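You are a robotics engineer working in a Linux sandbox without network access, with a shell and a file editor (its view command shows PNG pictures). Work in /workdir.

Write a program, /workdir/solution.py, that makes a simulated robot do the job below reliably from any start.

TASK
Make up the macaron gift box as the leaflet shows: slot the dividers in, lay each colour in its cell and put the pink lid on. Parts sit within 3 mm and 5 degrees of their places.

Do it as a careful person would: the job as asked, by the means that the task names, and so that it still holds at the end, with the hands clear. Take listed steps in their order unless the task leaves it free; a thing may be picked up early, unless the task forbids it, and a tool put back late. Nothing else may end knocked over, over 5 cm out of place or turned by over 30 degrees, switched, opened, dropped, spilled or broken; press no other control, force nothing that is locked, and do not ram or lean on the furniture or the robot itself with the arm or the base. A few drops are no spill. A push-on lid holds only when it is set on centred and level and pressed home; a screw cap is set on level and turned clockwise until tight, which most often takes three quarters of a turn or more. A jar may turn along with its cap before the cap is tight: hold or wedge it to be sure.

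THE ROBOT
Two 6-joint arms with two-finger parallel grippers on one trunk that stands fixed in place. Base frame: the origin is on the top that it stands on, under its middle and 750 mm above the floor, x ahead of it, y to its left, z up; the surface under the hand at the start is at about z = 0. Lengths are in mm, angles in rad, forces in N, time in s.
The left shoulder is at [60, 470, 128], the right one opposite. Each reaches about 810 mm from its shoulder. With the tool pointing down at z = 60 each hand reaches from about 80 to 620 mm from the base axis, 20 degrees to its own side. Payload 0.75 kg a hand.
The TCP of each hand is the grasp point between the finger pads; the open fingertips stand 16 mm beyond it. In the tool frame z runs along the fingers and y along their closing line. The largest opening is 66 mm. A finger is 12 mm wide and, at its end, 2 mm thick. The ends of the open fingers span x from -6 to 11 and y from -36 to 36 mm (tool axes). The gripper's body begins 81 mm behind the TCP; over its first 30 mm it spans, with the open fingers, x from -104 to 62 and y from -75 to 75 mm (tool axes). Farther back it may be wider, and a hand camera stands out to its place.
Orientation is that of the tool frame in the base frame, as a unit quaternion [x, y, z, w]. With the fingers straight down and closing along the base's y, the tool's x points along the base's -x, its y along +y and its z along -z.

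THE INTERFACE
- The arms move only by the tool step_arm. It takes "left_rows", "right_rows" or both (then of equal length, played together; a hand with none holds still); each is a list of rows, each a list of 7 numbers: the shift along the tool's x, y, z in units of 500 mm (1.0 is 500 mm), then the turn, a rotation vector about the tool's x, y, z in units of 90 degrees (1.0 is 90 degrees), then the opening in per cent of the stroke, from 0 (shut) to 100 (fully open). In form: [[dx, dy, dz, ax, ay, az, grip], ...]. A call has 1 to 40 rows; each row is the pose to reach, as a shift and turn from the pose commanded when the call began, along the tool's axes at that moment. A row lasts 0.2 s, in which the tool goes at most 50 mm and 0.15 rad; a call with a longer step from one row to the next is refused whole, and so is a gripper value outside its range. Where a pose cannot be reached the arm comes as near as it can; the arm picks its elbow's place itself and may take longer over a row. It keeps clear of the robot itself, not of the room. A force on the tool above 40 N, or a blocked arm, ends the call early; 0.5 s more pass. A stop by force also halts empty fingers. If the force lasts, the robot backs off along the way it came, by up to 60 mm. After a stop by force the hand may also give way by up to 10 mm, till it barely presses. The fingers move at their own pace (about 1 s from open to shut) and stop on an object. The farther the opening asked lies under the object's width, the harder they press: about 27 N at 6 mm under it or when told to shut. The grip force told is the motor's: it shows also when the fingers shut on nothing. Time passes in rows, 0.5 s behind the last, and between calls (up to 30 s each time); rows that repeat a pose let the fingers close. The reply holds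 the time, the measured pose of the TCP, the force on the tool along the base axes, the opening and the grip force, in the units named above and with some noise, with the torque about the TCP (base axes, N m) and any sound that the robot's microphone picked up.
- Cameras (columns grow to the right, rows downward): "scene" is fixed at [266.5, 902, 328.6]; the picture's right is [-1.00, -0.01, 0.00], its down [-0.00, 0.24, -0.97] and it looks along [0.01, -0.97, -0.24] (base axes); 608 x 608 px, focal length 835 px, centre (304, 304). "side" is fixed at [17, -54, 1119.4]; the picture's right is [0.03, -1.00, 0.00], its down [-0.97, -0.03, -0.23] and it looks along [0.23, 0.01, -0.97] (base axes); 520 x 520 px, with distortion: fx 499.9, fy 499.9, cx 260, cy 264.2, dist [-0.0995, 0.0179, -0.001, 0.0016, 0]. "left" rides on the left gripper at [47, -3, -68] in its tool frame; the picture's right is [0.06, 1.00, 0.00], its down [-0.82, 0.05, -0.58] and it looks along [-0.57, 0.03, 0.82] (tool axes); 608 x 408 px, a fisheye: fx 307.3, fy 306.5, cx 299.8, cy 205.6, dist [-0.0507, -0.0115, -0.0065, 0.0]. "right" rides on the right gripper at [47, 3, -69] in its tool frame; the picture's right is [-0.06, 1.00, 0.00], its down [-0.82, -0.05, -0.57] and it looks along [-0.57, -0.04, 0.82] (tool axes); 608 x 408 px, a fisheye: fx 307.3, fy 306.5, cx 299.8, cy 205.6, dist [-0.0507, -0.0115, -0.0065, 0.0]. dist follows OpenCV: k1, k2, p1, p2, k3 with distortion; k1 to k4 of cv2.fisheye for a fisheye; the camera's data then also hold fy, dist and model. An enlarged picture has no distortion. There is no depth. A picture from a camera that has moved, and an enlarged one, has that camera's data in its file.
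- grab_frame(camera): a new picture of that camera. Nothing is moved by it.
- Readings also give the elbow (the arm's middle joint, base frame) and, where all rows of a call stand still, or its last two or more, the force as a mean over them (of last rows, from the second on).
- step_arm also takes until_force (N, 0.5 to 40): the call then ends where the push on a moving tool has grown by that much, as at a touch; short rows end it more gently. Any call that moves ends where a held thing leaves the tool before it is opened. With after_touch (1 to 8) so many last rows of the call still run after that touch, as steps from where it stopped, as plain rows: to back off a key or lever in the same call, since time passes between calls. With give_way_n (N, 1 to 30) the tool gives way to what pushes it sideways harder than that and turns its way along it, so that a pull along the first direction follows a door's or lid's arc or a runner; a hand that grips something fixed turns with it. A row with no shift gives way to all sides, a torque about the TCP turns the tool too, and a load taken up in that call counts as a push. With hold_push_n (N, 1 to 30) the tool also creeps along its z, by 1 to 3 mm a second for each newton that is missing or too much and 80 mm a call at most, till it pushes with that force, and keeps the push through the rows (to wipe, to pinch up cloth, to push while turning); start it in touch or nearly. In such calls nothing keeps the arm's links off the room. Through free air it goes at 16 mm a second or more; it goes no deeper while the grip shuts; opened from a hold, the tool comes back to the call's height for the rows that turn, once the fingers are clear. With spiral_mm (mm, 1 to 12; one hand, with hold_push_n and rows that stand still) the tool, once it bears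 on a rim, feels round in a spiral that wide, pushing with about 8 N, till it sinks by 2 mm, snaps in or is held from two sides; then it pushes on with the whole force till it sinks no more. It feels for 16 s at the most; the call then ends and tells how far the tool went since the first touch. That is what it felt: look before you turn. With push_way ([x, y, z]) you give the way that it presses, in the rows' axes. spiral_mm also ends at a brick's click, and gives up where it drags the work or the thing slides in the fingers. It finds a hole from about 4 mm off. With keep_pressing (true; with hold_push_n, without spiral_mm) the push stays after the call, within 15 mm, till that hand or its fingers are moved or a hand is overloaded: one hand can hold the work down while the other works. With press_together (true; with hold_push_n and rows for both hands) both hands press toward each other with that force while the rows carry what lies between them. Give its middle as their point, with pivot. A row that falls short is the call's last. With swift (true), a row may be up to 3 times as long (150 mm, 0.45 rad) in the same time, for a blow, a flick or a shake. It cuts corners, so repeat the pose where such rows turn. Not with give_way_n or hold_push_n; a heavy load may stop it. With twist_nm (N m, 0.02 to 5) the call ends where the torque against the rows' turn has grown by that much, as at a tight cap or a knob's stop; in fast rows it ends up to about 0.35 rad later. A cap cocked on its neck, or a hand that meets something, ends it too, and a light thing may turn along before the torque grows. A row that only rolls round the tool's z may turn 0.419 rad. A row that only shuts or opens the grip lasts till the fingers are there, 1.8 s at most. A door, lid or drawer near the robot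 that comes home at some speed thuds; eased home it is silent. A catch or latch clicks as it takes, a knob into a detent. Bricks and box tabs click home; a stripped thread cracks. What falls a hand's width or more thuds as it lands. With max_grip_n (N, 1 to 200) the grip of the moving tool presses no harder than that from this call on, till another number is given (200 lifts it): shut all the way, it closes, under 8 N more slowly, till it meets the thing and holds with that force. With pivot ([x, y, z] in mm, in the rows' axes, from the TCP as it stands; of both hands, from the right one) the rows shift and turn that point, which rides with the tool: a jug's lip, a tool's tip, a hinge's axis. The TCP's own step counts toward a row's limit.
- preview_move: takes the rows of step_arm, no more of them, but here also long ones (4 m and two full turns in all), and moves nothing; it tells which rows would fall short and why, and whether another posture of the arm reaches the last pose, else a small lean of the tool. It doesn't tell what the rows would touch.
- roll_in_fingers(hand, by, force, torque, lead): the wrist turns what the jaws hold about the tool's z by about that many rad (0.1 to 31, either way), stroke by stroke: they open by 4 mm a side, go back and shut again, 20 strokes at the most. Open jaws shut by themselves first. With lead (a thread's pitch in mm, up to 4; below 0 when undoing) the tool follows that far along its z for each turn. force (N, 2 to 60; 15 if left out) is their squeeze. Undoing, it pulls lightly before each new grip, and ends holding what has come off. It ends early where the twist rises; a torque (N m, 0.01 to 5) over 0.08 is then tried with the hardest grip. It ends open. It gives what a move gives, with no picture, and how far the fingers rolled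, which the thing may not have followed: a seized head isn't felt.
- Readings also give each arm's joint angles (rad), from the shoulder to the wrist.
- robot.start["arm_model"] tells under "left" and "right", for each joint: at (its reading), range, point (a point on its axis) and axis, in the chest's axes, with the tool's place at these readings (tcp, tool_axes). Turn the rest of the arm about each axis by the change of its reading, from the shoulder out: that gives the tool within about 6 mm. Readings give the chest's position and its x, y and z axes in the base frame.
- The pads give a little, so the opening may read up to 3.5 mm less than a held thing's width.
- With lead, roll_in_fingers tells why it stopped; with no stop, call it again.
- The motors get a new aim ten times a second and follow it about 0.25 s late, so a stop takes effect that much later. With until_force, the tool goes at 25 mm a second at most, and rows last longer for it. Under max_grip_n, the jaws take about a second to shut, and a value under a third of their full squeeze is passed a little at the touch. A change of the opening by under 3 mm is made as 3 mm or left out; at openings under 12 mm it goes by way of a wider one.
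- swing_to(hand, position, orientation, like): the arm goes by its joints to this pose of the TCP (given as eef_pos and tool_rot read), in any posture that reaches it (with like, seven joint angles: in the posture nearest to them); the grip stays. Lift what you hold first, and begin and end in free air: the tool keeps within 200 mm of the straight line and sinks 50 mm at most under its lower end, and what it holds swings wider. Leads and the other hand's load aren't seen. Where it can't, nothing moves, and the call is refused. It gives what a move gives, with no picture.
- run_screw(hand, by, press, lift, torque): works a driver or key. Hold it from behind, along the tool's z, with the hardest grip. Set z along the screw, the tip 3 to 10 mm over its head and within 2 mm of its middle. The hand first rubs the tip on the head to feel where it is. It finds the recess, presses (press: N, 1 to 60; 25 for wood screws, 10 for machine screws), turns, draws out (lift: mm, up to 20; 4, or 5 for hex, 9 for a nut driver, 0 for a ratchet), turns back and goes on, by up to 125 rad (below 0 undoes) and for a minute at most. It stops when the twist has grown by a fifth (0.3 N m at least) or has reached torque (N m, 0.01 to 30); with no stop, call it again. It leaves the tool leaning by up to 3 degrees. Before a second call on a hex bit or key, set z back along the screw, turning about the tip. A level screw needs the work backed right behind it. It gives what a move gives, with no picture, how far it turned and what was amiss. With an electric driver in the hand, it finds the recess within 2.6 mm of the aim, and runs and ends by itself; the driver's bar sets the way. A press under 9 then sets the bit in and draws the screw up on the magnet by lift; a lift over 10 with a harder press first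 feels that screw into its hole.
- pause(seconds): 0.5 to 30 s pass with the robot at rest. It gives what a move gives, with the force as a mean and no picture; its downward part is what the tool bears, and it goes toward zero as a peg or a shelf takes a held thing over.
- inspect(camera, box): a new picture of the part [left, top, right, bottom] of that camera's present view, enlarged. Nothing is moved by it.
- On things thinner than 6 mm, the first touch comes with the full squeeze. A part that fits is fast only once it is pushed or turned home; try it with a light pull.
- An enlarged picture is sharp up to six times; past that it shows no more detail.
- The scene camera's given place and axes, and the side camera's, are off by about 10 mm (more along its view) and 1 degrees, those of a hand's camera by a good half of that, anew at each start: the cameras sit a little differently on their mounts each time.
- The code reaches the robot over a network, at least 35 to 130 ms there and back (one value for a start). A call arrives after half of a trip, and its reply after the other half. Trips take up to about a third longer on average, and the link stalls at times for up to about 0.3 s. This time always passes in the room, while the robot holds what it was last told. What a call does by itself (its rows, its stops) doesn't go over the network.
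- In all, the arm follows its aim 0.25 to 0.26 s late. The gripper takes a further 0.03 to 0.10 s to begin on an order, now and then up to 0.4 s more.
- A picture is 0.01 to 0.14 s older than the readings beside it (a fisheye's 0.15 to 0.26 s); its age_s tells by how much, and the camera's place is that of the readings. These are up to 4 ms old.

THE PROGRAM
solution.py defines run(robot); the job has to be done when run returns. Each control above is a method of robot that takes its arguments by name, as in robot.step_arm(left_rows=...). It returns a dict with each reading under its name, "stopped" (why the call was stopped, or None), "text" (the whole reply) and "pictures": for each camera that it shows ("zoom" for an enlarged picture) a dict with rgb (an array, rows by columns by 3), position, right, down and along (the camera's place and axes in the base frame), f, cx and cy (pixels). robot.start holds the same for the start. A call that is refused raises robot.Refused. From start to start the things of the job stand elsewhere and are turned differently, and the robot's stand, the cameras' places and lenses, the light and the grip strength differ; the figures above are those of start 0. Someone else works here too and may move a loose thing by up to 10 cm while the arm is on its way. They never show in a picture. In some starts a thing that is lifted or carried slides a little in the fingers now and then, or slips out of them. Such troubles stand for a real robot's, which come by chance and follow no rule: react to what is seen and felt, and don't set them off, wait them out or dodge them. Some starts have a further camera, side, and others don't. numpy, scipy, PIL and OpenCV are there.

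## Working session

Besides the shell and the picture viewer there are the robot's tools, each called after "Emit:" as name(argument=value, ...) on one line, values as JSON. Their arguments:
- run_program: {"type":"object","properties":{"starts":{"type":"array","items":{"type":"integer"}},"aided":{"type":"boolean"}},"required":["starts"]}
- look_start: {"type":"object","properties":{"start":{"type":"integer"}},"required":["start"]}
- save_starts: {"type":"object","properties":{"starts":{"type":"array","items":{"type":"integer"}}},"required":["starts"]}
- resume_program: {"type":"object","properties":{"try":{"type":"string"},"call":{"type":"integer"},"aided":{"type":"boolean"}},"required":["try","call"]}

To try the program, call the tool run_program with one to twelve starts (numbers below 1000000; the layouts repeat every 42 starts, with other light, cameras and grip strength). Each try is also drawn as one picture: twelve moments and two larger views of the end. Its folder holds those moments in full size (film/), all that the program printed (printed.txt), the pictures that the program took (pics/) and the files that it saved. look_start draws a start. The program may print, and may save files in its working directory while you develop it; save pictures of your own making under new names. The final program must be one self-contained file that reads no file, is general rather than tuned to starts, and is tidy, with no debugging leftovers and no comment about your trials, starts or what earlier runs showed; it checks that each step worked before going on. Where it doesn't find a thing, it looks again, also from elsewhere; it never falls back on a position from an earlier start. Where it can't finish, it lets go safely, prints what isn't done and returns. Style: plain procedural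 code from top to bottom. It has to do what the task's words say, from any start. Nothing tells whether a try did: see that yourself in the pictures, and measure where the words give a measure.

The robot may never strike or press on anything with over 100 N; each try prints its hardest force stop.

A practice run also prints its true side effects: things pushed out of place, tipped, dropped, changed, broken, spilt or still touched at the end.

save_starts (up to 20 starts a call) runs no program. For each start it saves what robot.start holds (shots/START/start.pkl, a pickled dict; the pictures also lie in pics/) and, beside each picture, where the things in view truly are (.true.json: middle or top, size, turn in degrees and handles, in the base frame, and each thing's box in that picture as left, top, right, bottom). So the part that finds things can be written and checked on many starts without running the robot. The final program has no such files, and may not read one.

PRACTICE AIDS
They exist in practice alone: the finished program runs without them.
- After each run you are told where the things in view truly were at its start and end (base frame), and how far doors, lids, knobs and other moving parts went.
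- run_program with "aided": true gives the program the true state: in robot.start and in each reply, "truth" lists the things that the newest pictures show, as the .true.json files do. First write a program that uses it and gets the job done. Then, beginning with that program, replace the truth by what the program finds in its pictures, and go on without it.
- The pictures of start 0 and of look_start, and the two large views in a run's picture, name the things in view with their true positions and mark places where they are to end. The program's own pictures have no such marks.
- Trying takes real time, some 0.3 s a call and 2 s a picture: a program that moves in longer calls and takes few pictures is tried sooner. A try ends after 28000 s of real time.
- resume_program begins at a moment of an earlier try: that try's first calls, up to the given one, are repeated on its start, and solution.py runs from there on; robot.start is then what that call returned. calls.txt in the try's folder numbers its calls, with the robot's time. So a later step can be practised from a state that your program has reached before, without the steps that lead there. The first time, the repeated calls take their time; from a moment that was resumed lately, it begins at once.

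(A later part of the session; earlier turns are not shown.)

View /workdir/tmp/a.png

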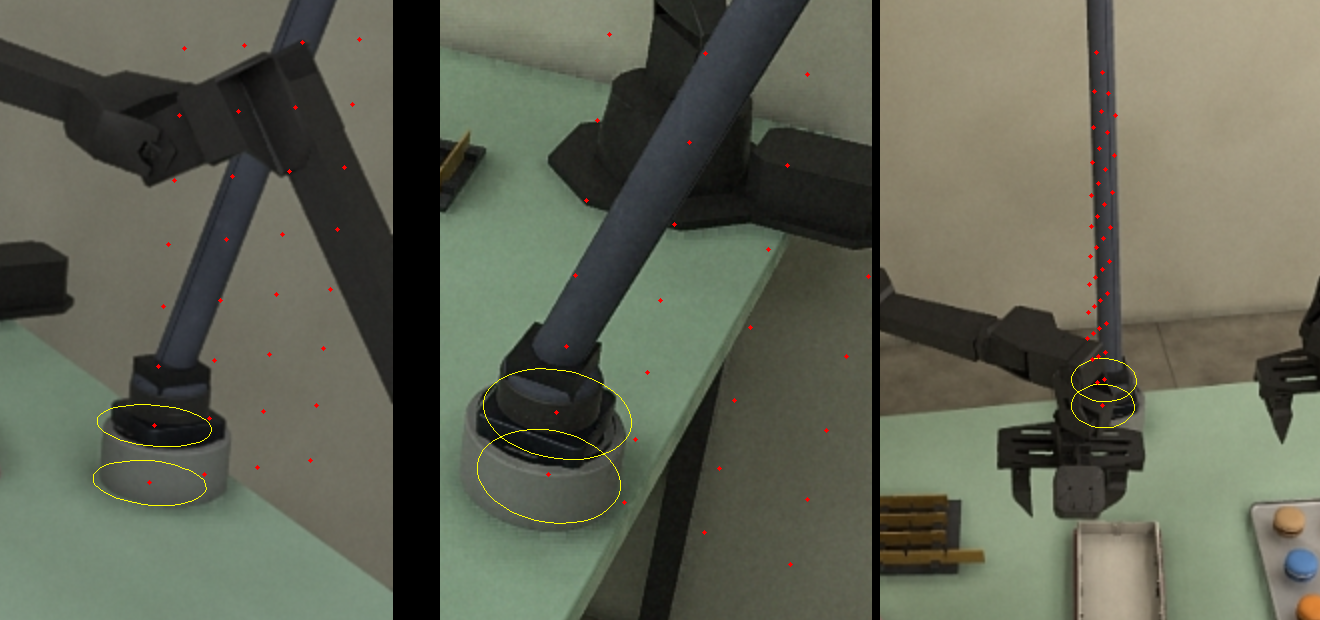

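```bash
cd /workdir && wc -l src/*.py solution.py && ls old && grep -n "^def \|^[A-Z_]* = " solution.py
```

```text
    99 src/a_geometry.py
   132 src/b_models.py
   235 src/c_vision.py
   280 src/d_arms.py
   357 src/e_finding.py
   672 src/f_handling.py
    80 src/z_run.py
  1825 solution.py
  3680 total
src_016
src_018
src_020
src_024
src_026
src_028
src_031
src_032
src_040
src_041
18:HANDS = ('left', 'right')
22:PLAN = {(-75, 25): BLUE, (-25, 25): BEIGE, (25, 25): RED, (75, 25): ORANGE,
24:COLOUR_NAMES = {BLUE: 'blue', BEIGE: 'beige', RED: 'red', ORANGE: 'orange'}
27:FULL_GAP = 66
28:FINGERTIP = (3, 0, 16)
29:PLAY = np.array([5, 11, 7.8, 1.5, 1.6, 5.1]) / 1000
32:TINTS = {TABLE: ((-0.03, -0.05), (0.02, 0.02), 0.06), SLATE: ((0.04, 0.09), (0.15, 0.2), 0.07),
44:def require(condition, trouble):
52:def frame(position=(0, 0, 0), turn=(0, 0, 0)):
59:def inverse(pose):
66:def apply(pose, points):
70:def twist(pose):
75:def difference(pose, target):
80:def wrap(angle):
84:def heading_of(pose):
88:def upright(position, heading):
92:def raised(pose, height):
96:def pointing(position, heading, lean=0):
103:def solid(corners, material, outlined=True):
113:def prism(section, axis, ends, material):
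117:def block(xs, ys, zs, material, outlined=True):
121:def shape_of(solids):
131:def box_shape():
142:def rack_shape():
147:def divider_shape(half, slots, slots_up):
161:def macaron_shape(colour):
168:def lid_shape():
182:def finger_shape(side):
192:def hand_shape():
196:def add_thing(name, shape, pose, on=None):
200:def half_length(name):
204:def middle_of(name):
208:def outline(name, pose):
214:def place(name, pose):
223:def twins(name):
228:def family(name):
235:def camera_pose(picture):
240:def fisheye_radius(view, angle):
244:def project(view, points):
255:def rays(view, pixels):
266:def in_picture(view, pixels):
274:def chroma(colours):
279:def table_colour(pictures):
296:def likeness(colours, material):
313:def cast(scene, directions):
338:def pick(samples, chosen):
342:def expected_edges(view, scene, members, edges, pose):
371:def find_edges(view, samples, reach):
417:def fit(view, name, slack, start=None, along=()):
464:def best_fit(*results):
469:def set_up_arm(robot, hand):
489:def read_tool(hand, angles):
502:def true_tool(hand, angles, errors=None):
510:def droop(hand, angles):
516:def solve(hand, target, angles, kinematics=true_tool):
528:def other_hand(hand):
532:def shoulder(hand):
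536:def bearing(hand, point):
541:def posture(hand, target):
557:def elbow_jut(hand, angles):
565:def off_the_wall(hand, angles):
577:def crowding(target):
587:def reachable(hand, targets):
591:def easiest(hand, options, costs=None):
607:def note_hand(hand):
615:def note_readings(reply):
624:def check_load(hand, reply):
632:def drive(robot, hand, commands, **limits):
653:def move(robot, hand, target, pace=35, touching=False, **limits):
686:def settle(robot, hand, target, tolerance=(0.8, 1.2), pace=20):
697:def set_fingers(robot, hand, opening, force=200):
709:def rise(robot, hand, height, pace=20):
721:def travel(robot, hand, target, height=75, pace=35):
737:def park(robot, hand):
746:UNSEEN = frame((0, 0, -1000))
747:RESTING = (10, 10, 2, 0.01, 0.01, 0.08)
748:UNSURE = (25, 25, 25, 0.08, 0.08, 0.15)
749:ASKEW = (15, 15, 15, 0.15, 0.15, 0.15)
750:LEVEL = (0.001, 0.001, 0.001)
751:GRID = np.stack(np.meshgrid(np.arange(-100, 780, 4), np.arange(-700, 700, 4), indexing='ij'), -1)
754:def as_view(hand, picture):
761:def take_view(robot, hand):
765:def enlarged_view(robot, hand, point, radius):
775:def find_mount(hand, view):
786:def viewpoint(hand, point, heading=None, distance=190, lean=0):
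804:def sweep(robot, hand, outward=0.45, stops=(180, 330, 480, 610)):
813:def from_above(view, height, masks):
836:def mosaic(views, height, masks=()):
842:def find_wall(views):
850:def rectangle(half, heading, hole=(-1, -1)):
860:def peaks(scores, least, apart):
869:def candidates(views, name):
901:def nearest_turn(pose, old, turns):
907:def search(view, name, slack, any_way_round):
919:def look(robot, hand, name, slack=RESTING):
942:def recognise_macaron(view, name):
957:def rate_pose(views, name, pose):
970:def recognise_fallen(views, name, least=0.55):
993:def refine(view, name, slack, least=0.55):
1005:def calibrate():
1034:def is_unseen(name):
1038:def hover(robot, hand, name, turn, aside=0):
1046:def study(robot, hand, name):
1055:def find(robot, hand, name, slack=RESTING, views=None):
1073:def survey(robot, hand, names):
1097:HALF_TURNS = (upright((0, 0, 0), 0), upright((0, 0, 0), np.pi))
1100:def tool_for(name, pose):
1105:def in_box(pose):
1110:def against_box(name):
1115:def has_stayed(name, pose, slack):
1120:def square_up(hand, name, grip):
1126:def drawn_back(tool, distance):
1130:def approach(robot, hand, name, grip, sight, opening):
1139:def grasp(robot, hand, name, grip, force, widths):
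1152:def take(robot, hand, name, grip, sight, opening, force, widths):
1162:def carry(robot, name, pose, pace=5):
1167:def lift_off(robot, hand):
1176:def let_go(robot, name, opening):
1183:def put_back(robot, hand):
1191:def bring_over_box(robot, name, pose):
1198:def finger_space(name, tool, opening):
1209:def free_room(robot, hand, masks=()):
1216:def room_round(points, spaces):
1221:def tip_over(robot, name):
1242:def clearance(tool, other):
1250:def post_watcher(robot, hand, work):
1264:def watch(robot, name, slack, least=0.55):
1288:def stretch(box, hand):
1295:def leeway(box, left_reach):
1301:def empty_cells():
1305:def places_for_box(spaces):
1322:def plan_box_move(hands, spaces):
1335:def bring_box_within_reach(robot):
1356:SEATS = {'long divider': upright((0, 0, FLOOR), 0), 'short divider 1': upright((0, 0, FLOOR), np.pi / 2),
1358:DIVIDER_GRIP = pointing((-22, 0, DIVIDER_HEIGHT - 11), 0)
1361:def pitched(name, seat, inboard, height, slope):
1368:def end_heights(name):
1373:def see_divider(robot, name):
1378:def fetch_divider(robot, name, work):
1385:def edge_grips(name):
1392:def plan_divider_grip(name, hands):
1407:def pick_up_divider(robot, name):
1439:def hand_over(robot, name):
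1469:def line_up_divider(robot, name, seat):
1482:def feed_divider(robot, name, seat):
1510:def slot_in(robot, anew, name):
1547:MACARONS = {f'{COLOUR_NAMES[colour]} macaron {1 + (cell[1] < 0)}': cell for cell, colour in PLAN.items()}
1548:LEANS = (0, 0.1, 0.2, 0.3)
1549:MACARON_GRIPS = [pointing((4 * lean, 0, MACARON_HEIGHT - 11.5), 0, lean) for lean in LEANS]
1550:DIAGONALS = np.pi / 4 * np.array((1, 5, 3, 7))
1553:def off_centre(name, cell):
1558:def cell_round(name):
1563:def finger_room(name, tool):
1571:def most_upright(tools, height):
1577:def measure_macaron(robot, name, slack):
1583:def nudge_macaron(robot, name, cell):
1599:def centre_macaron(robot, name, cell, tolerance):
1609:def fetch_macaron(robot, name, grip, work):
1623:def lay_macaron_flat(robot, name):
1641:def lower_macaron(robot, name, seat):
1658:def plan_macaron(name, seats):
1666:def lay_macaron(robot, anew, name):
1698:LID_GRIP = pointing((0, 0, LID_HEIGHT + 3.5), np.pi / 2)
1699:LID_SLACK = (5, 5, 5, 0.04, 0.04, 0.04)
1702:def lid_offsets(seat):
1709:def lid_sits(robot, seat):
1715:def fetch_lid(robot, work, slack):
1722:def put_lid_on(robot, anew):
1753:def set_up(robot):
1771:def look_round(robot, anew):
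1781:def withdraw(robot):
1793:def leave(robot, anew):
1802:def attempt(robot, step, *arguments):
1815:def run(robot):
```

```bash
cd /workdir && sed -n 1,470p solution.py
```

```text
"""Makes up the macaron gift box: first the dividers, then the macarons, then the lid.

The hand cameras find the things by fitting solid models to the colour edges in their pictures,
and the same fits calibrate the arms. The right hand sets the dividers and the lid while the left
camera watches from the side. The left hand lays the macarons.

Lengths are in mm and angles in rad. A pose is a 4 x 4 matrix. The pose of a thing is that of the
middle of its foot, with x along its long side and z up.
"""
from itertools import product

import cv2
import numpy as np
from scipy.optimize import least_squares
from scipy.spatial import ConvexHull
from scipy.spatial.transform import Rotation

HANDS = ('left', 'right')
TABLE, OTHER, SLATE, CARD, PINK, WINE, GOLD, BLUE, BEIGE, RED, ORANGE, FINGER = range(12)

# The leaflet's plan: the middle of each cell in the box, and the colour that goes there.
PLAN = {(-75, 25): BLUE, (-25, 25): BEIGE, (25, 25): RED, (75, 25): ORANGE,
        (-75, -25): RED, (-25, -25): ORANGE, (25, -25): BLUE, (75, -25): BEIGE}
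COLOUR_NAMES = {BLUE: 'blue', BEIGE: 'beige', RED: 'red', ORANGE: 'orange'}
FLOOR, RIM, PLINTH = 4, 26, 5.5
DIVIDER_HEIGHT, MACARON_HEIGHT, LID_HEIGHT = 23, 26, 31
FULL_GAP = 66
FINGERTIP = (3, 0, 16)
PLAY = np.array([5, 11, 7.8, 1.5, 1.6, 5.1]) / 1000

# Each material's chroma (log R/G, log B/G) against the table: two ends of a line and a tolerance.
TINTS = {TABLE: ((-0.03, -0.05), (0.02, 0.02), 0.06), SLATE: ((0.04, 0.09), (0.15, 0.2), 0.07),
         CARD: ((0.14, 0.0), (0.21, 0.12), 0.07), PINK: ((0.42, 0.1), (0.75, 0.3), 0.13),
         WINE: ((0.55, 0.12), (1.3, 0.36), 0.17), GOLD: ((0.28, -0.25), (0.5, -1.2), 0.13),
         BLUE: ((-0.15, 0.4), (-0.45, 0.65), 0.12), BEIGE: ((0.3, -0.14), (0.42, -0.33), 0.08),
         RED: ((0.95, 0.15), (1.6, 0.3), 0.16), ORANGE: ((0.52, -0.55), (0.85, -1.1), 0.13)}

arms = {}
things = {}
room = {}
sightings = []


def require(condition, trouble):
    """Ends the present attempt at a step unless a condition holds."""
    if not condition:
        raise RuntimeError(trouble)


# ---------------------------------------------------------------- poses

def frame(position=(0, 0, 0), turn=(0, 0, 0)):
    pose = np.eye(4)
    pose[:3, :3] = cv2.Rodrigues(np.array(turn, float))[0]
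    pose[:3, 3] = position
    return pose


def inverse(pose):
    back = np.eye(4)
    back[:3, :3] = pose[:3, :3].T
    back[:3, 3] = -pose[:3, :3].T @ pose[:3, 3]
    return back


def apply(pose, points):
    return np.asarray(points, float) @ pose[:3, :3].T + pose[:3, 3]


def twist(pose):
    """The shift and the rotation vector of a pose, as six numbers."""
    return np.r_[pose[:3, 3], Rotation.from_matrix(pose[:3, :3]).as_rotvec()]


def difference(pose, target):
    """The shift and the turn, in base axes, that take a pose to a target."""
    return np.r_[target[:3, 3] - pose[:3, 3], twist(target @ inverse(pose))[3:]]


def wrap(angle):
    return (angle + np.pi) % (2 * np.pi) - np.pi


def heading_of(pose):
    return np.arctan2(pose[1, 0], pose[0, 0])


def upright(position, heading):
    return frame(position, (0, 0, heading))


def raised(pose, height):
    return frame((0, 0, height)) @ pose


def pointing(position, heading, lean=0):
    """The tool pose with the fingertips at a position and the camera facing along a heading."""
    return upright(position, heading) @ frame(turn=(0, np.pi - lean, 0)) @ inverse(frame(FINGERTIP))


# ---------------------------------------------------------------- solid models

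def solid(corners, material, outlined=True):
    """A convex solid. The edges of an outlined one are looked for in the pictures."""
    corners = np.array(corners, float)
    hull = ConvexHull(corners)
    edges = [corners[np.intersect1d(hull.simplices[face], hull.simplices[other])]
             for face, others in enumerate(hull.neighbors) for other in others
             if outlined and other > face and hull.equations[face, :3] @ hull.equations[other, :3] < 0.9999]
    return dict(corners=corners, planes=np.unique(hull.equations.round(5), axis=0), edges=edges, material=material)


def prism(section, axis, ends, material):
    return solid([np.insert(np.array(point, float), axis, end) for point in section for end in ends], material)


def block(xs, ys, zs, material, outlined=True):
    return solid([(x, y, z) for x in xs for y in ys for z in zs], material, outlined)


def shape_of(solids):
    most = max(len(part['planes']) for part in solids)
    corners = np.concatenate([part['corners'] for part in solids])
    centre = (corners.min(0) + corners.max(0)) / 2
    return dict(planes=np.array([np.resize(part['planes'], (most, 4)) for part in solids], np.float32),
                materials=np.array([part['material'] for part in solids]),
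                edges=np.reshape([edge for part in solids for edge in part['edges']], (-1, 2, 3)),
                centre=centre, radius=np.linalg.norm(corners - centre, axis=1).max())


def box_shape():
    solids = [block((-101, 101), (-51, 51), (0, FLOOR), CARD, False)]
    for side in (-1, 1):
        for axis, across, along in ((0, 52, 102), (1, 102, 52)):
            wall = [(across - 3, 0), (across, 0), (across, RIM - 2.5), (across - 1.5, RIM), (across - 3, RIM)]
            solids.append(prism(np.multiply(wall, (side, 1)), axis, (1.5 - along, along - 1.5), CARD))
        solids.append(block((-105.7, 105.7), (side * 52, side * 55.7), (0, PLINTH), WINE))
        solids.append(block((side * 102, side * 105.7), (-52, 52), (0, PLINTH), WINE))
    return shape_of(solids)


def rack_shape():
    rails = [block((side * 30, side * 42), (-62, 62), (7.2, 16), SLATE) for side in (-1, 1)]
    return shape_of([block((-65, 65), (-62, 62), (0, 7.2), SLATE)] + rails)


def divider_shape(half, slots, slots_up):
    """A strip with slots that open toward one of its long edges."""
    closed, bottom, neck, mouth = (0, 11.25, 20, 23) if slots_up else (23, 11.75, 3, 0)
    solids = [block((slot - 1.4, slot + 1.4), (-1, 1), (closed, bottom), GOLD) for slot in slots]
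    bounds = [-half] + slots + [half]
    for start, end in zip(bounds, bounds[1:]):
        section = []
        for bound, inward in ((start, 1), (end, -1)):
            inset = inward if bound in slots else 0
            section += [(bound + 1.4 * inset, closed), (bound + 1.4 * inset, neck), (bound + 3.2 * inset, mouth)]
        solids.append(prism(section, 1, (-1, 1), GOLD))
    return shape_of(solids)


def macaron_shape(colour):
    profile = ((13.5, 0), (18.1, 2.2), (20.2, 5.8), (20.2, 20.2), (18.1, 23.8), (13.5, 26))
    turns = np.linspace(0, 2 * np.pi, 20, endpoint=False)
    return shape_of([solid([(radius * np.cos(turn), radius * np.sin(turn), height)
                            for radius, height in profile for turn in turns], colour)])


def lid_shape():
    top = (LID_HEIGHT - 1, LID_HEIGHT)
    solids = [block((-8, 8), (-55.7, 55.7), top, WINE), block((-8, 8), (-36, 36), (LID_HEIGHT, 53), OTHER, False),
              block((-91.8, 91.8), (-41.75, 41.75), (top[0] - 0.2, top[0]), OTHER, False)]
    for side in (-1, 1):
        for end in (-1, 1):
            solids.append(block((end * 8, end * 105.7), (side * 52.7, side * 55.7), (0, LID_HEIGHT), PINK))
            solids.append(block((end * 8, end * 105.7), (side * 41.75, side * 52.7), top, PINK))
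        solids.append(block((side * 102.7, side * 105.7), (-52.7, 52.7), (0, LID_HEIGHT), PINK))
        solids.append(block((side * 91.8, side * 102.7), (-41.75, 41.75), top, PINK))
        solids.append(block((-8, 8), (side * 52.7, side * 55.7), (0, LID_HEIGHT), WINE))
    return shape_of(solids)


def finger_shape(side):
    """A finger in the tool's axes, with the face of its pad at y = 0."""
    tip = [(x, side * y, 16) for x in (-2, 8) for y in (0, 1.7)]
    neck = [(x, side * y, -16) for x in (-12.9, 14.7) for y in (2.9, 14.8)]
    knuckle = [(x, side * y, -55) for x in (-26, 18) for y in (7, 46)] + [(15, side * 36, -30)]
    end = solid(tip + neck, FINGER)
    end['edges'] = [edge for edge in end['edges'] if edge[:, 2].max() > 0]
    return shape_of([end, solid(neck + knuckle, FINGER, False)])


def hand_shape():
    return shape_of([block((-104, 20), (-75, 75), (-200, -85), FINGER, False)])


def add_thing(name, shape, pose, on=None):
    things[name] = dict(shape=shape, pose=pose, on=on, touches=0)


def half_length(name):
    return things[name]['shape']['edges'][..., 0].max()


def middle_of(name):
    return apply(things[name]['pose'], things[name]['shape']['centre'])


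def outline(name, pose):
    """Points along the edges of a thing at a pose."""
    edges = things[name]['shape']['edges']
    return apply(pose, np.linspace(edges[:, 0], edges[:, 1], 10).reshape(-1, 3))


def place(name, pose):
    """Notes a new pose of a thing. What is in it, on it or held by it goes along."""
    change = pose @ inverse(things[name]['pose'])
    things[name]['pose'] = frame(pose[:3, 3], twist(pose)[3:])
    for other, thing in things.items():
        if thing['on'] == name:
            place(other, change @ thing['pose'])


def twins(name):
    """The other things of a kind: their names differ only in the number at the end."""
    return [other for other in things if other != name and other[:-1] == name[:-1]]


def family(name):
    """A thing and all that goes along with it."""
    return [name] + [member for other in things if things[other]['on'] == name for member in family(other)]


# ---------------------------------------------------------------- cameras and colours

def camera_pose(picture):
    axes = np.transpose([picture['right'], picture['down'], picture['along']])
    return frame(picture['position'], Rotation.from_matrix(axes).as_rotvec())


def fisheye_radius(view, angle):
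    return angle * np.polyval(list(view['dist'][::-1]) + [1], angle * angle)


def project(view, points):
    """The pixels of points that are given in the camera's axes."""
    x, y, z = np.atleast_2d(points).T
    if view.get('model') == 'fisheye':
        radius = np.hypot(x, y) + 1e-9
        scale = fisheye_radius(view, np.minimum(np.arctan2(radius, z), 1.45)) / radius
    else:
        scale = 1 / np.maximum(z, 1e-3)
    return np.c_[view['f'] * x * scale + view['cx'], view.get('fy', view['f']) * y * scale + view['cy']]


def rays(view, pixels):
    x, y = ((pixels - (view['cx'], view['cy'])) / (view['f'], view.get('fy', view['f']))).T
    radius = np.hypot(x, y) + 1e-9
    if view.get('model') == 'fisheye':
        angles = np.linspace(0, 1.45, 600)
        angle = np.interp(radius, fisheye_radius(view, angles), angles)
    else:
        angle = np.arctan(radius)
    return np.c_[np.sin(angle) * x / radius, np.sin(angle) * y / radius, np.cos(angle)]


def in_picture(view, pixels):
    height, width = view['rgb'].shape[:2]
    inside = np.all((pixels > 4) & (pixels < (width - 5, height - 5)), 1)
    if view.get('model') == 'fisheye':
        inside &= np.linalg.norm(pixels - (width / 2, height / 2), axis=1) < width / 2 - 8
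    return inside


def chroma(colours):
    logs = np.log(np.maximum(colours, 0) + 0.02)
    return np.stack([logs[..., 0] - logs[..., 1], logs[..., 2] - logs[..., 1]], -1)


def table_colour(pictures):
    """The table's colour in a camera: the greenest of the colours that fill much of its pictures."""
    colours = np.concatenate([cv2.GaussianBlur(picture['rgb'].astype(np.float32), (0, 0), 1)[::2, ::2].reshape(-1, 3)
                              for picture in pictures])
    colours = colours[(colours[:, 1] > 60) & (colours.max(1) < 250)]
    tints = chroma(colours)
    counts, reds, blues = np.histogram2d(*tints.T, bins=80, range=[(-0.8, 0.8)] * 2)
    counts = cv2.GaussianBlur(counts, (0, 0), 1)
    summits = np.argwhere((counts >= cv2.dilate(counts, np.ones((5, 5)))) & (counts > 0.2 * counts.max()))
    row, column = min(summits, key=lambda summit: 2 * summit[0] + summit[1])
    centre = np.array([reds[row], blues[column]]) + 0.01
    for _ in range(3):
        near = np.linalg.norm(tints - centre, axis=1) < 0.05
        centre = tints[near].mean(0)
    return (np.exp([centre[0], 0, centre[1]]) * np.median(colours[near, 1])).astype(np.float32)


def likeness(colours, material):
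    """How well colours, given as shares of the table's colour, suit a material: from 0 to 1."""
    light = colours[..., 1] + 0.3 * colours[..., 0]
    if material == FINGER:
        return np.clip((0.65 - light) / 0.2, 0, 1)
    if material == OTHER:
        return np.zeros(light.shape)
    start, end, tolerance = (np.array(part) for part in TINTS[material])
    tints = chroma(colours) - start
    share = np.clip(tints @ (end - start) / np.sum((end - start) ** 2), 0, 1)
    miss = np.sum((tints - share[..., None] * (end - start)) ** 2, -1) / tolerance ** 2
    darkest = 0.25 if material in (TABLE, CARD) else 0.1
    return np.exp(-0.5 * miss) * np.clip((light - darkest) / 0.12, 0, 1)


# ---------------------------------------------------------------- fitting models to pictures

def cast(scene, directions):
    """What rays from the camera meet: its distance, material, index in the scene, and whether it faces up."""
    count = len(directions)
    depth, material = np.full(count, np.inf), np.full(count, TABLE)
    owner, lit = np.full(count, -1), np.ones(count, bool)
    for index, (shape, pose) in enumerate(scene):
        centre = apply(pose, shape['centre'])
        outside = centre @ centre - shape['radius'] ** 2
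        near = np.flatnonzero(directions @ centre > (np.sqrt(outside) if outside > 0 else -np.inf))
        if not len(near):
            continue
        back, planes = inverse(pose).astype(np.float32), shape['planes']
        slope = planes[..., :3] @ (back[:3, :3] @ directions[near].T.astype(np.float32))
        slope[np.abs(slope) < 1e-7] = 1e-7
        crossing = -(planes[..., :3] @ back[:3, 3] + planes[..., 3])[..., None] / slope
        entries = np.where(slope < 0, crossing, -np.inf)
        enter = entries.max(1)
        enter[(enter > np.where(slope > 0, crossing, np.inf).min(1)) | (enter < 0)] = np.inf
        hit = np.flatnonzero(enter.min(0) < depth[near])
        first, ray = enter[:, hit].argmin(0), near[hit]
        depth[ray], material[ray], owner[ray] = enter[first, hit], shape['materials'][first], index
        lit[ray] = planes[first, entries[first, :, hit].argmax(1), 2] > 0.9
    return depth, material, owner, lit


def pick(samples, chosen):
    return {key: values[chosen] for key, values in samples.items()}


def expected_edges(view, scene, members, edges, pose):
    """Points along the edges where the picture should change from one material to another.

    The edges belong to the first so many members of the scene and are given in the frame pose.
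    """
    ways = edges[:, 1] - edges[:, 0]
    probes = edges[:, :1] + ways[:, None] * np.linspace(0, 1, 5)[:, None]
    paths = project(view, apply(pose, probes.reshape(-1, 3))).reshape(len(edges), -1, 2)
    lengths = np.minimum(np.linalg.norm(np.diff(paths, axis=1), axis=2).sum(1), 1500) + 1e-6
    marks = np.arange(2, lengths.sum(), 4.0)
    which = np.searchsorted(np.cumsum(lengths), marks)
    points = edges[which, 1] - ways[which] * ((np.cumsum(lengths)[which] - marks) / lengths[which])[:, None]
    seen = apply(pose, points)
    pixels = project(view, seen)
    tangents = project(view, apply(pose, points + 1e-3 * ways[which])) - pixels
    normals = tangents[:, ::-1] * (-1, 1) / (np.linalg.norm(tangents, axis=1, keepdims=True) + 1e-12)
    samples = pick(dict(points=points, seen=seen, pixels=pixels, normals=normals),
                   (seen[:, 2] > 5) & in_picture(view, pixels))
    distances = np.linalg.norm(samples['seen'], axis=1)
    samples = pick(samples, cast(scene, samples['seen'] / distances[:, None])[0] > distances - 0.3)
    across = samples['pixels'][:, None] + np.array([[-2], [-0.15], [0.15], [2]]) * samples['normals'][:, None]
    _, sides, owner, lit = (part.reshape(-1, 4) for part in cast(scene, rays(view, across.reshape(-1, 2))))
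    own = (owner >= 0) & (owner < members)
    plain = (sides[:, 0] == sides[:, 1]) & (sides[:, 2] == sides[:, 3])
    crease = (sides == PINK).all(1) & (lit[:, 0] == lit[:, 1]) & (lit[:, 1] != lit[:, 2]) & (lit[:, 2] == lit[:, 3])
    samples.update(sides=sides[:, 1:3], own=own[:, 1:3] & (sides[:, 1:3] != OTHER), lit=lit[:, 2])
    return pick(samples, plain & ((sides[:, 1] != sides[:, 2]) | crease) & samples['own'].any(1))


def find_edges(view, samples, reach):
    """How far along its normal each expected edge lies in the picture, and how clear it is there."""
    steps = np.arange(-2 * reach - 9, 2 * reach + 10) / 2
    middle = np.arange(9, len(steps) - 9)
    offsets, scores = np.zeros((2, len(samples['pixels'])))
    for pair in np.unique(samples['sides'], axis=0):
        chosen = np.all(samples['sides'] == pair, 1)
        group, rows = pick(samples, chosen), np.arange(chosen.sum())
        spots = group['pixels'][:, None] + steps[:, None] * group['normals'][:, None]
        aside = group['normals'][:, None, ::-1] * (1.5, -1.5)
        colours = np.maximum(sum(cv2.remap(view['image'], (spots + way * aside).astype(np.float32), None,
                                           cv2.INTER_CUBIC) for way in (-1, 0, 1)) / 3, 0)
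        flanks = [sum(colours[:, middle + way * step] for step in (3, 4, 5)) / 3 for way in (-1, 1)]
        by_light = pair[0] == pair[1] or FINGER in pair or set(pair) == {TABLE, SLATE}
        brighter = np.log((flanks[1].sum(2) + 0.1) / (flanks[0].sum(2) + 0.1))
        if by_light:
            rising = np.where(group['lit'] if pair[0] == pair[1] else np.full(len(rows), pair[0] > pair[1]), 1, -1)
            contrast = rising[:, None] * brighter / 0.4
        else:
            contrast = np.linalg.norm(chroma(flanks[1]) - chroma(flanks[0]), axis=2)
            contrast /= 0.15 if pair.max() in (SLATE, CARD, BEIGE) else 0.3
            if pair.max() in COLOUR_NAMES:
                contrast += np.maximum(0, np.sign(pair[1] - pair[0]) * brighter) / 0.8
        suit = np.tanh(np.maximum(contrast, 0))
        for side in (0, 1):
            unlike = np.where(group['own'][:, side, None], 0, 0.6 * (1 - likeness(flanks[side], pair[1 - side])))
            suit = suit * np.sqrt(np.maximum(likeness(flanks[side], pair[side]), unlike))
        best = np.argmax(suit * (1 - 0.3 * (steps[middle] / (reach + 1)) ** 2), 1)
        if by_light:
            weights = np.outer(rising, (1, 1, 1))
        else:
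            dull, vivid = (flanks[side][rows, best] for side in np.argsort(pair))
            in_shade = (pair.max() in COLOUR_NAMES) & (dull.sum(1) < 0.6 * vivid.sum(1))
            alike = np.where(in_shade, 1, np.sum(dull * vivid, 1) / (np.sum(dull * dull, 1) + 1e-6))
            weights = (vivid - alike[:, None] * dull) * np.sign(pair[1] - pair[0])
        signal = np.einsum('nsc,nc->ns', colours, weights)
        slope = np.zeros_like(signal)
        slope[:, 2:-2] = signal[:, 3:-1] + signal[:, 4:] - signal[:, 1:-3] - signal[:, :-4]
        window = middle[best][:, None] + np.arange(-5, 6)
        peak = window[rows, slope[rows[:, None], window].argmax(1)]
        before, top, after = (slope[rows, peak + way] for way in (-1, 0, 1))
        between = (after - before) / np.maximum(2 * (2 * top - before - after), 1e-9)
        offsets[chosen], scores[chosen] = steps[peak] + 0.5 * np.clip(between, -1, 1), suit[rows, best]
    return offsets, scores


def fit(view, name, slack, start=None, along=()):
    """Moves a thing's model until its edges lie on those in the picture.

    The slack tells how far its pose may be off, along and about its own axes. Other things that hide
    parts of it can go along. Returns the pose and the share of the expected edges that were found there.
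    """
    to_camera, back = inverse(view['pose']), inverse(things[name]['pose'])
    members = {other: back @ things[other]['pose'] for other in family(name) + list(along)}
    edges = np.concatenate([apply(within, things[other]['shape']['edges']) for other, within in members.items()
                            if other == name or name != 'box'])
    around = [(thing['shape'], to_camera @ thing['pose']) for other, thing in things.items() if other not in members]
    start = to_camera @ (things[name]['pose'] if start is None else start)
    slack, change = np.array(slack, float), np.zeros(6)
    reach = int(np.clip(1.5 * slack[:3].max() * view['f'] / np.linalg.norm(start[:3, 3]), 6, 28))
    nudges = np.diag([0.01] * 3 + [1e-4] * 3)

    def along_normals(change):
        seen = apply(start @ frame(change[:3], change[3:]), found['points'])
        return np.sum(project(view, seen) * found['normals'], 1)

    for repeat in range(14):
        pose = start @ frame(change[:3], change[3:])
        scene = [(things[other]['shape'], pose @ within) for other, within in members.items()] + around
        samples = expected_edges(view, scene, len(members), edges, pose)
        offsets, scores = find_edges(view, samples, reach)
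        found = pick(samples, scores > 0.4)
        if len(found['points']) < 10:
            return view['pose'] @ start, 0
        before = along_normals(change)
        goal = before + offsets[scores > 0.4]
        rough = np.maximum(1, 0.5 * view['f'] / np.linalg.norm(found['seen'], axis=1))
        for step in range(6):
            now = along_normals(change)
            slopes = np.transpose([(along_normals(change + nudge) - now) / nudge.sum() for nudge in nudges])
            weighted = slopes.T / (np.maximum(0.25 * rough, reach / 2 * 0.7 ** step) ** 2 + (now - goal) ** 2) / 4
            change = change - np.linalg.solve(weighted @ slopes + np.diag(slack ** -2),
                                              weighted @ (now - goal) + change / slack ** 2)
        now = along_normals(change)
        moved = np.abs(now - before).max()
        if moved < 0.4 and reach == 2:
            break
        if moved < reach / 3 or repeat > 7:
            reach = max(2, reach // 2)
    share = np.sum(np.abs(now - goal) < 1.2 * rough) / max(len(scores), 25)
    return view['pose'] @ start @ frame(change[:3], change[3:]), share


def best_fit(*results):
    return max(results, key=lambda result: result[1])

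# ---------------------------------------------------------------- the arms

def set_up_arm(robot, hand):
    """Takes an arm's joints and its camera's nominal mount from what the robot tells at the start."""
```

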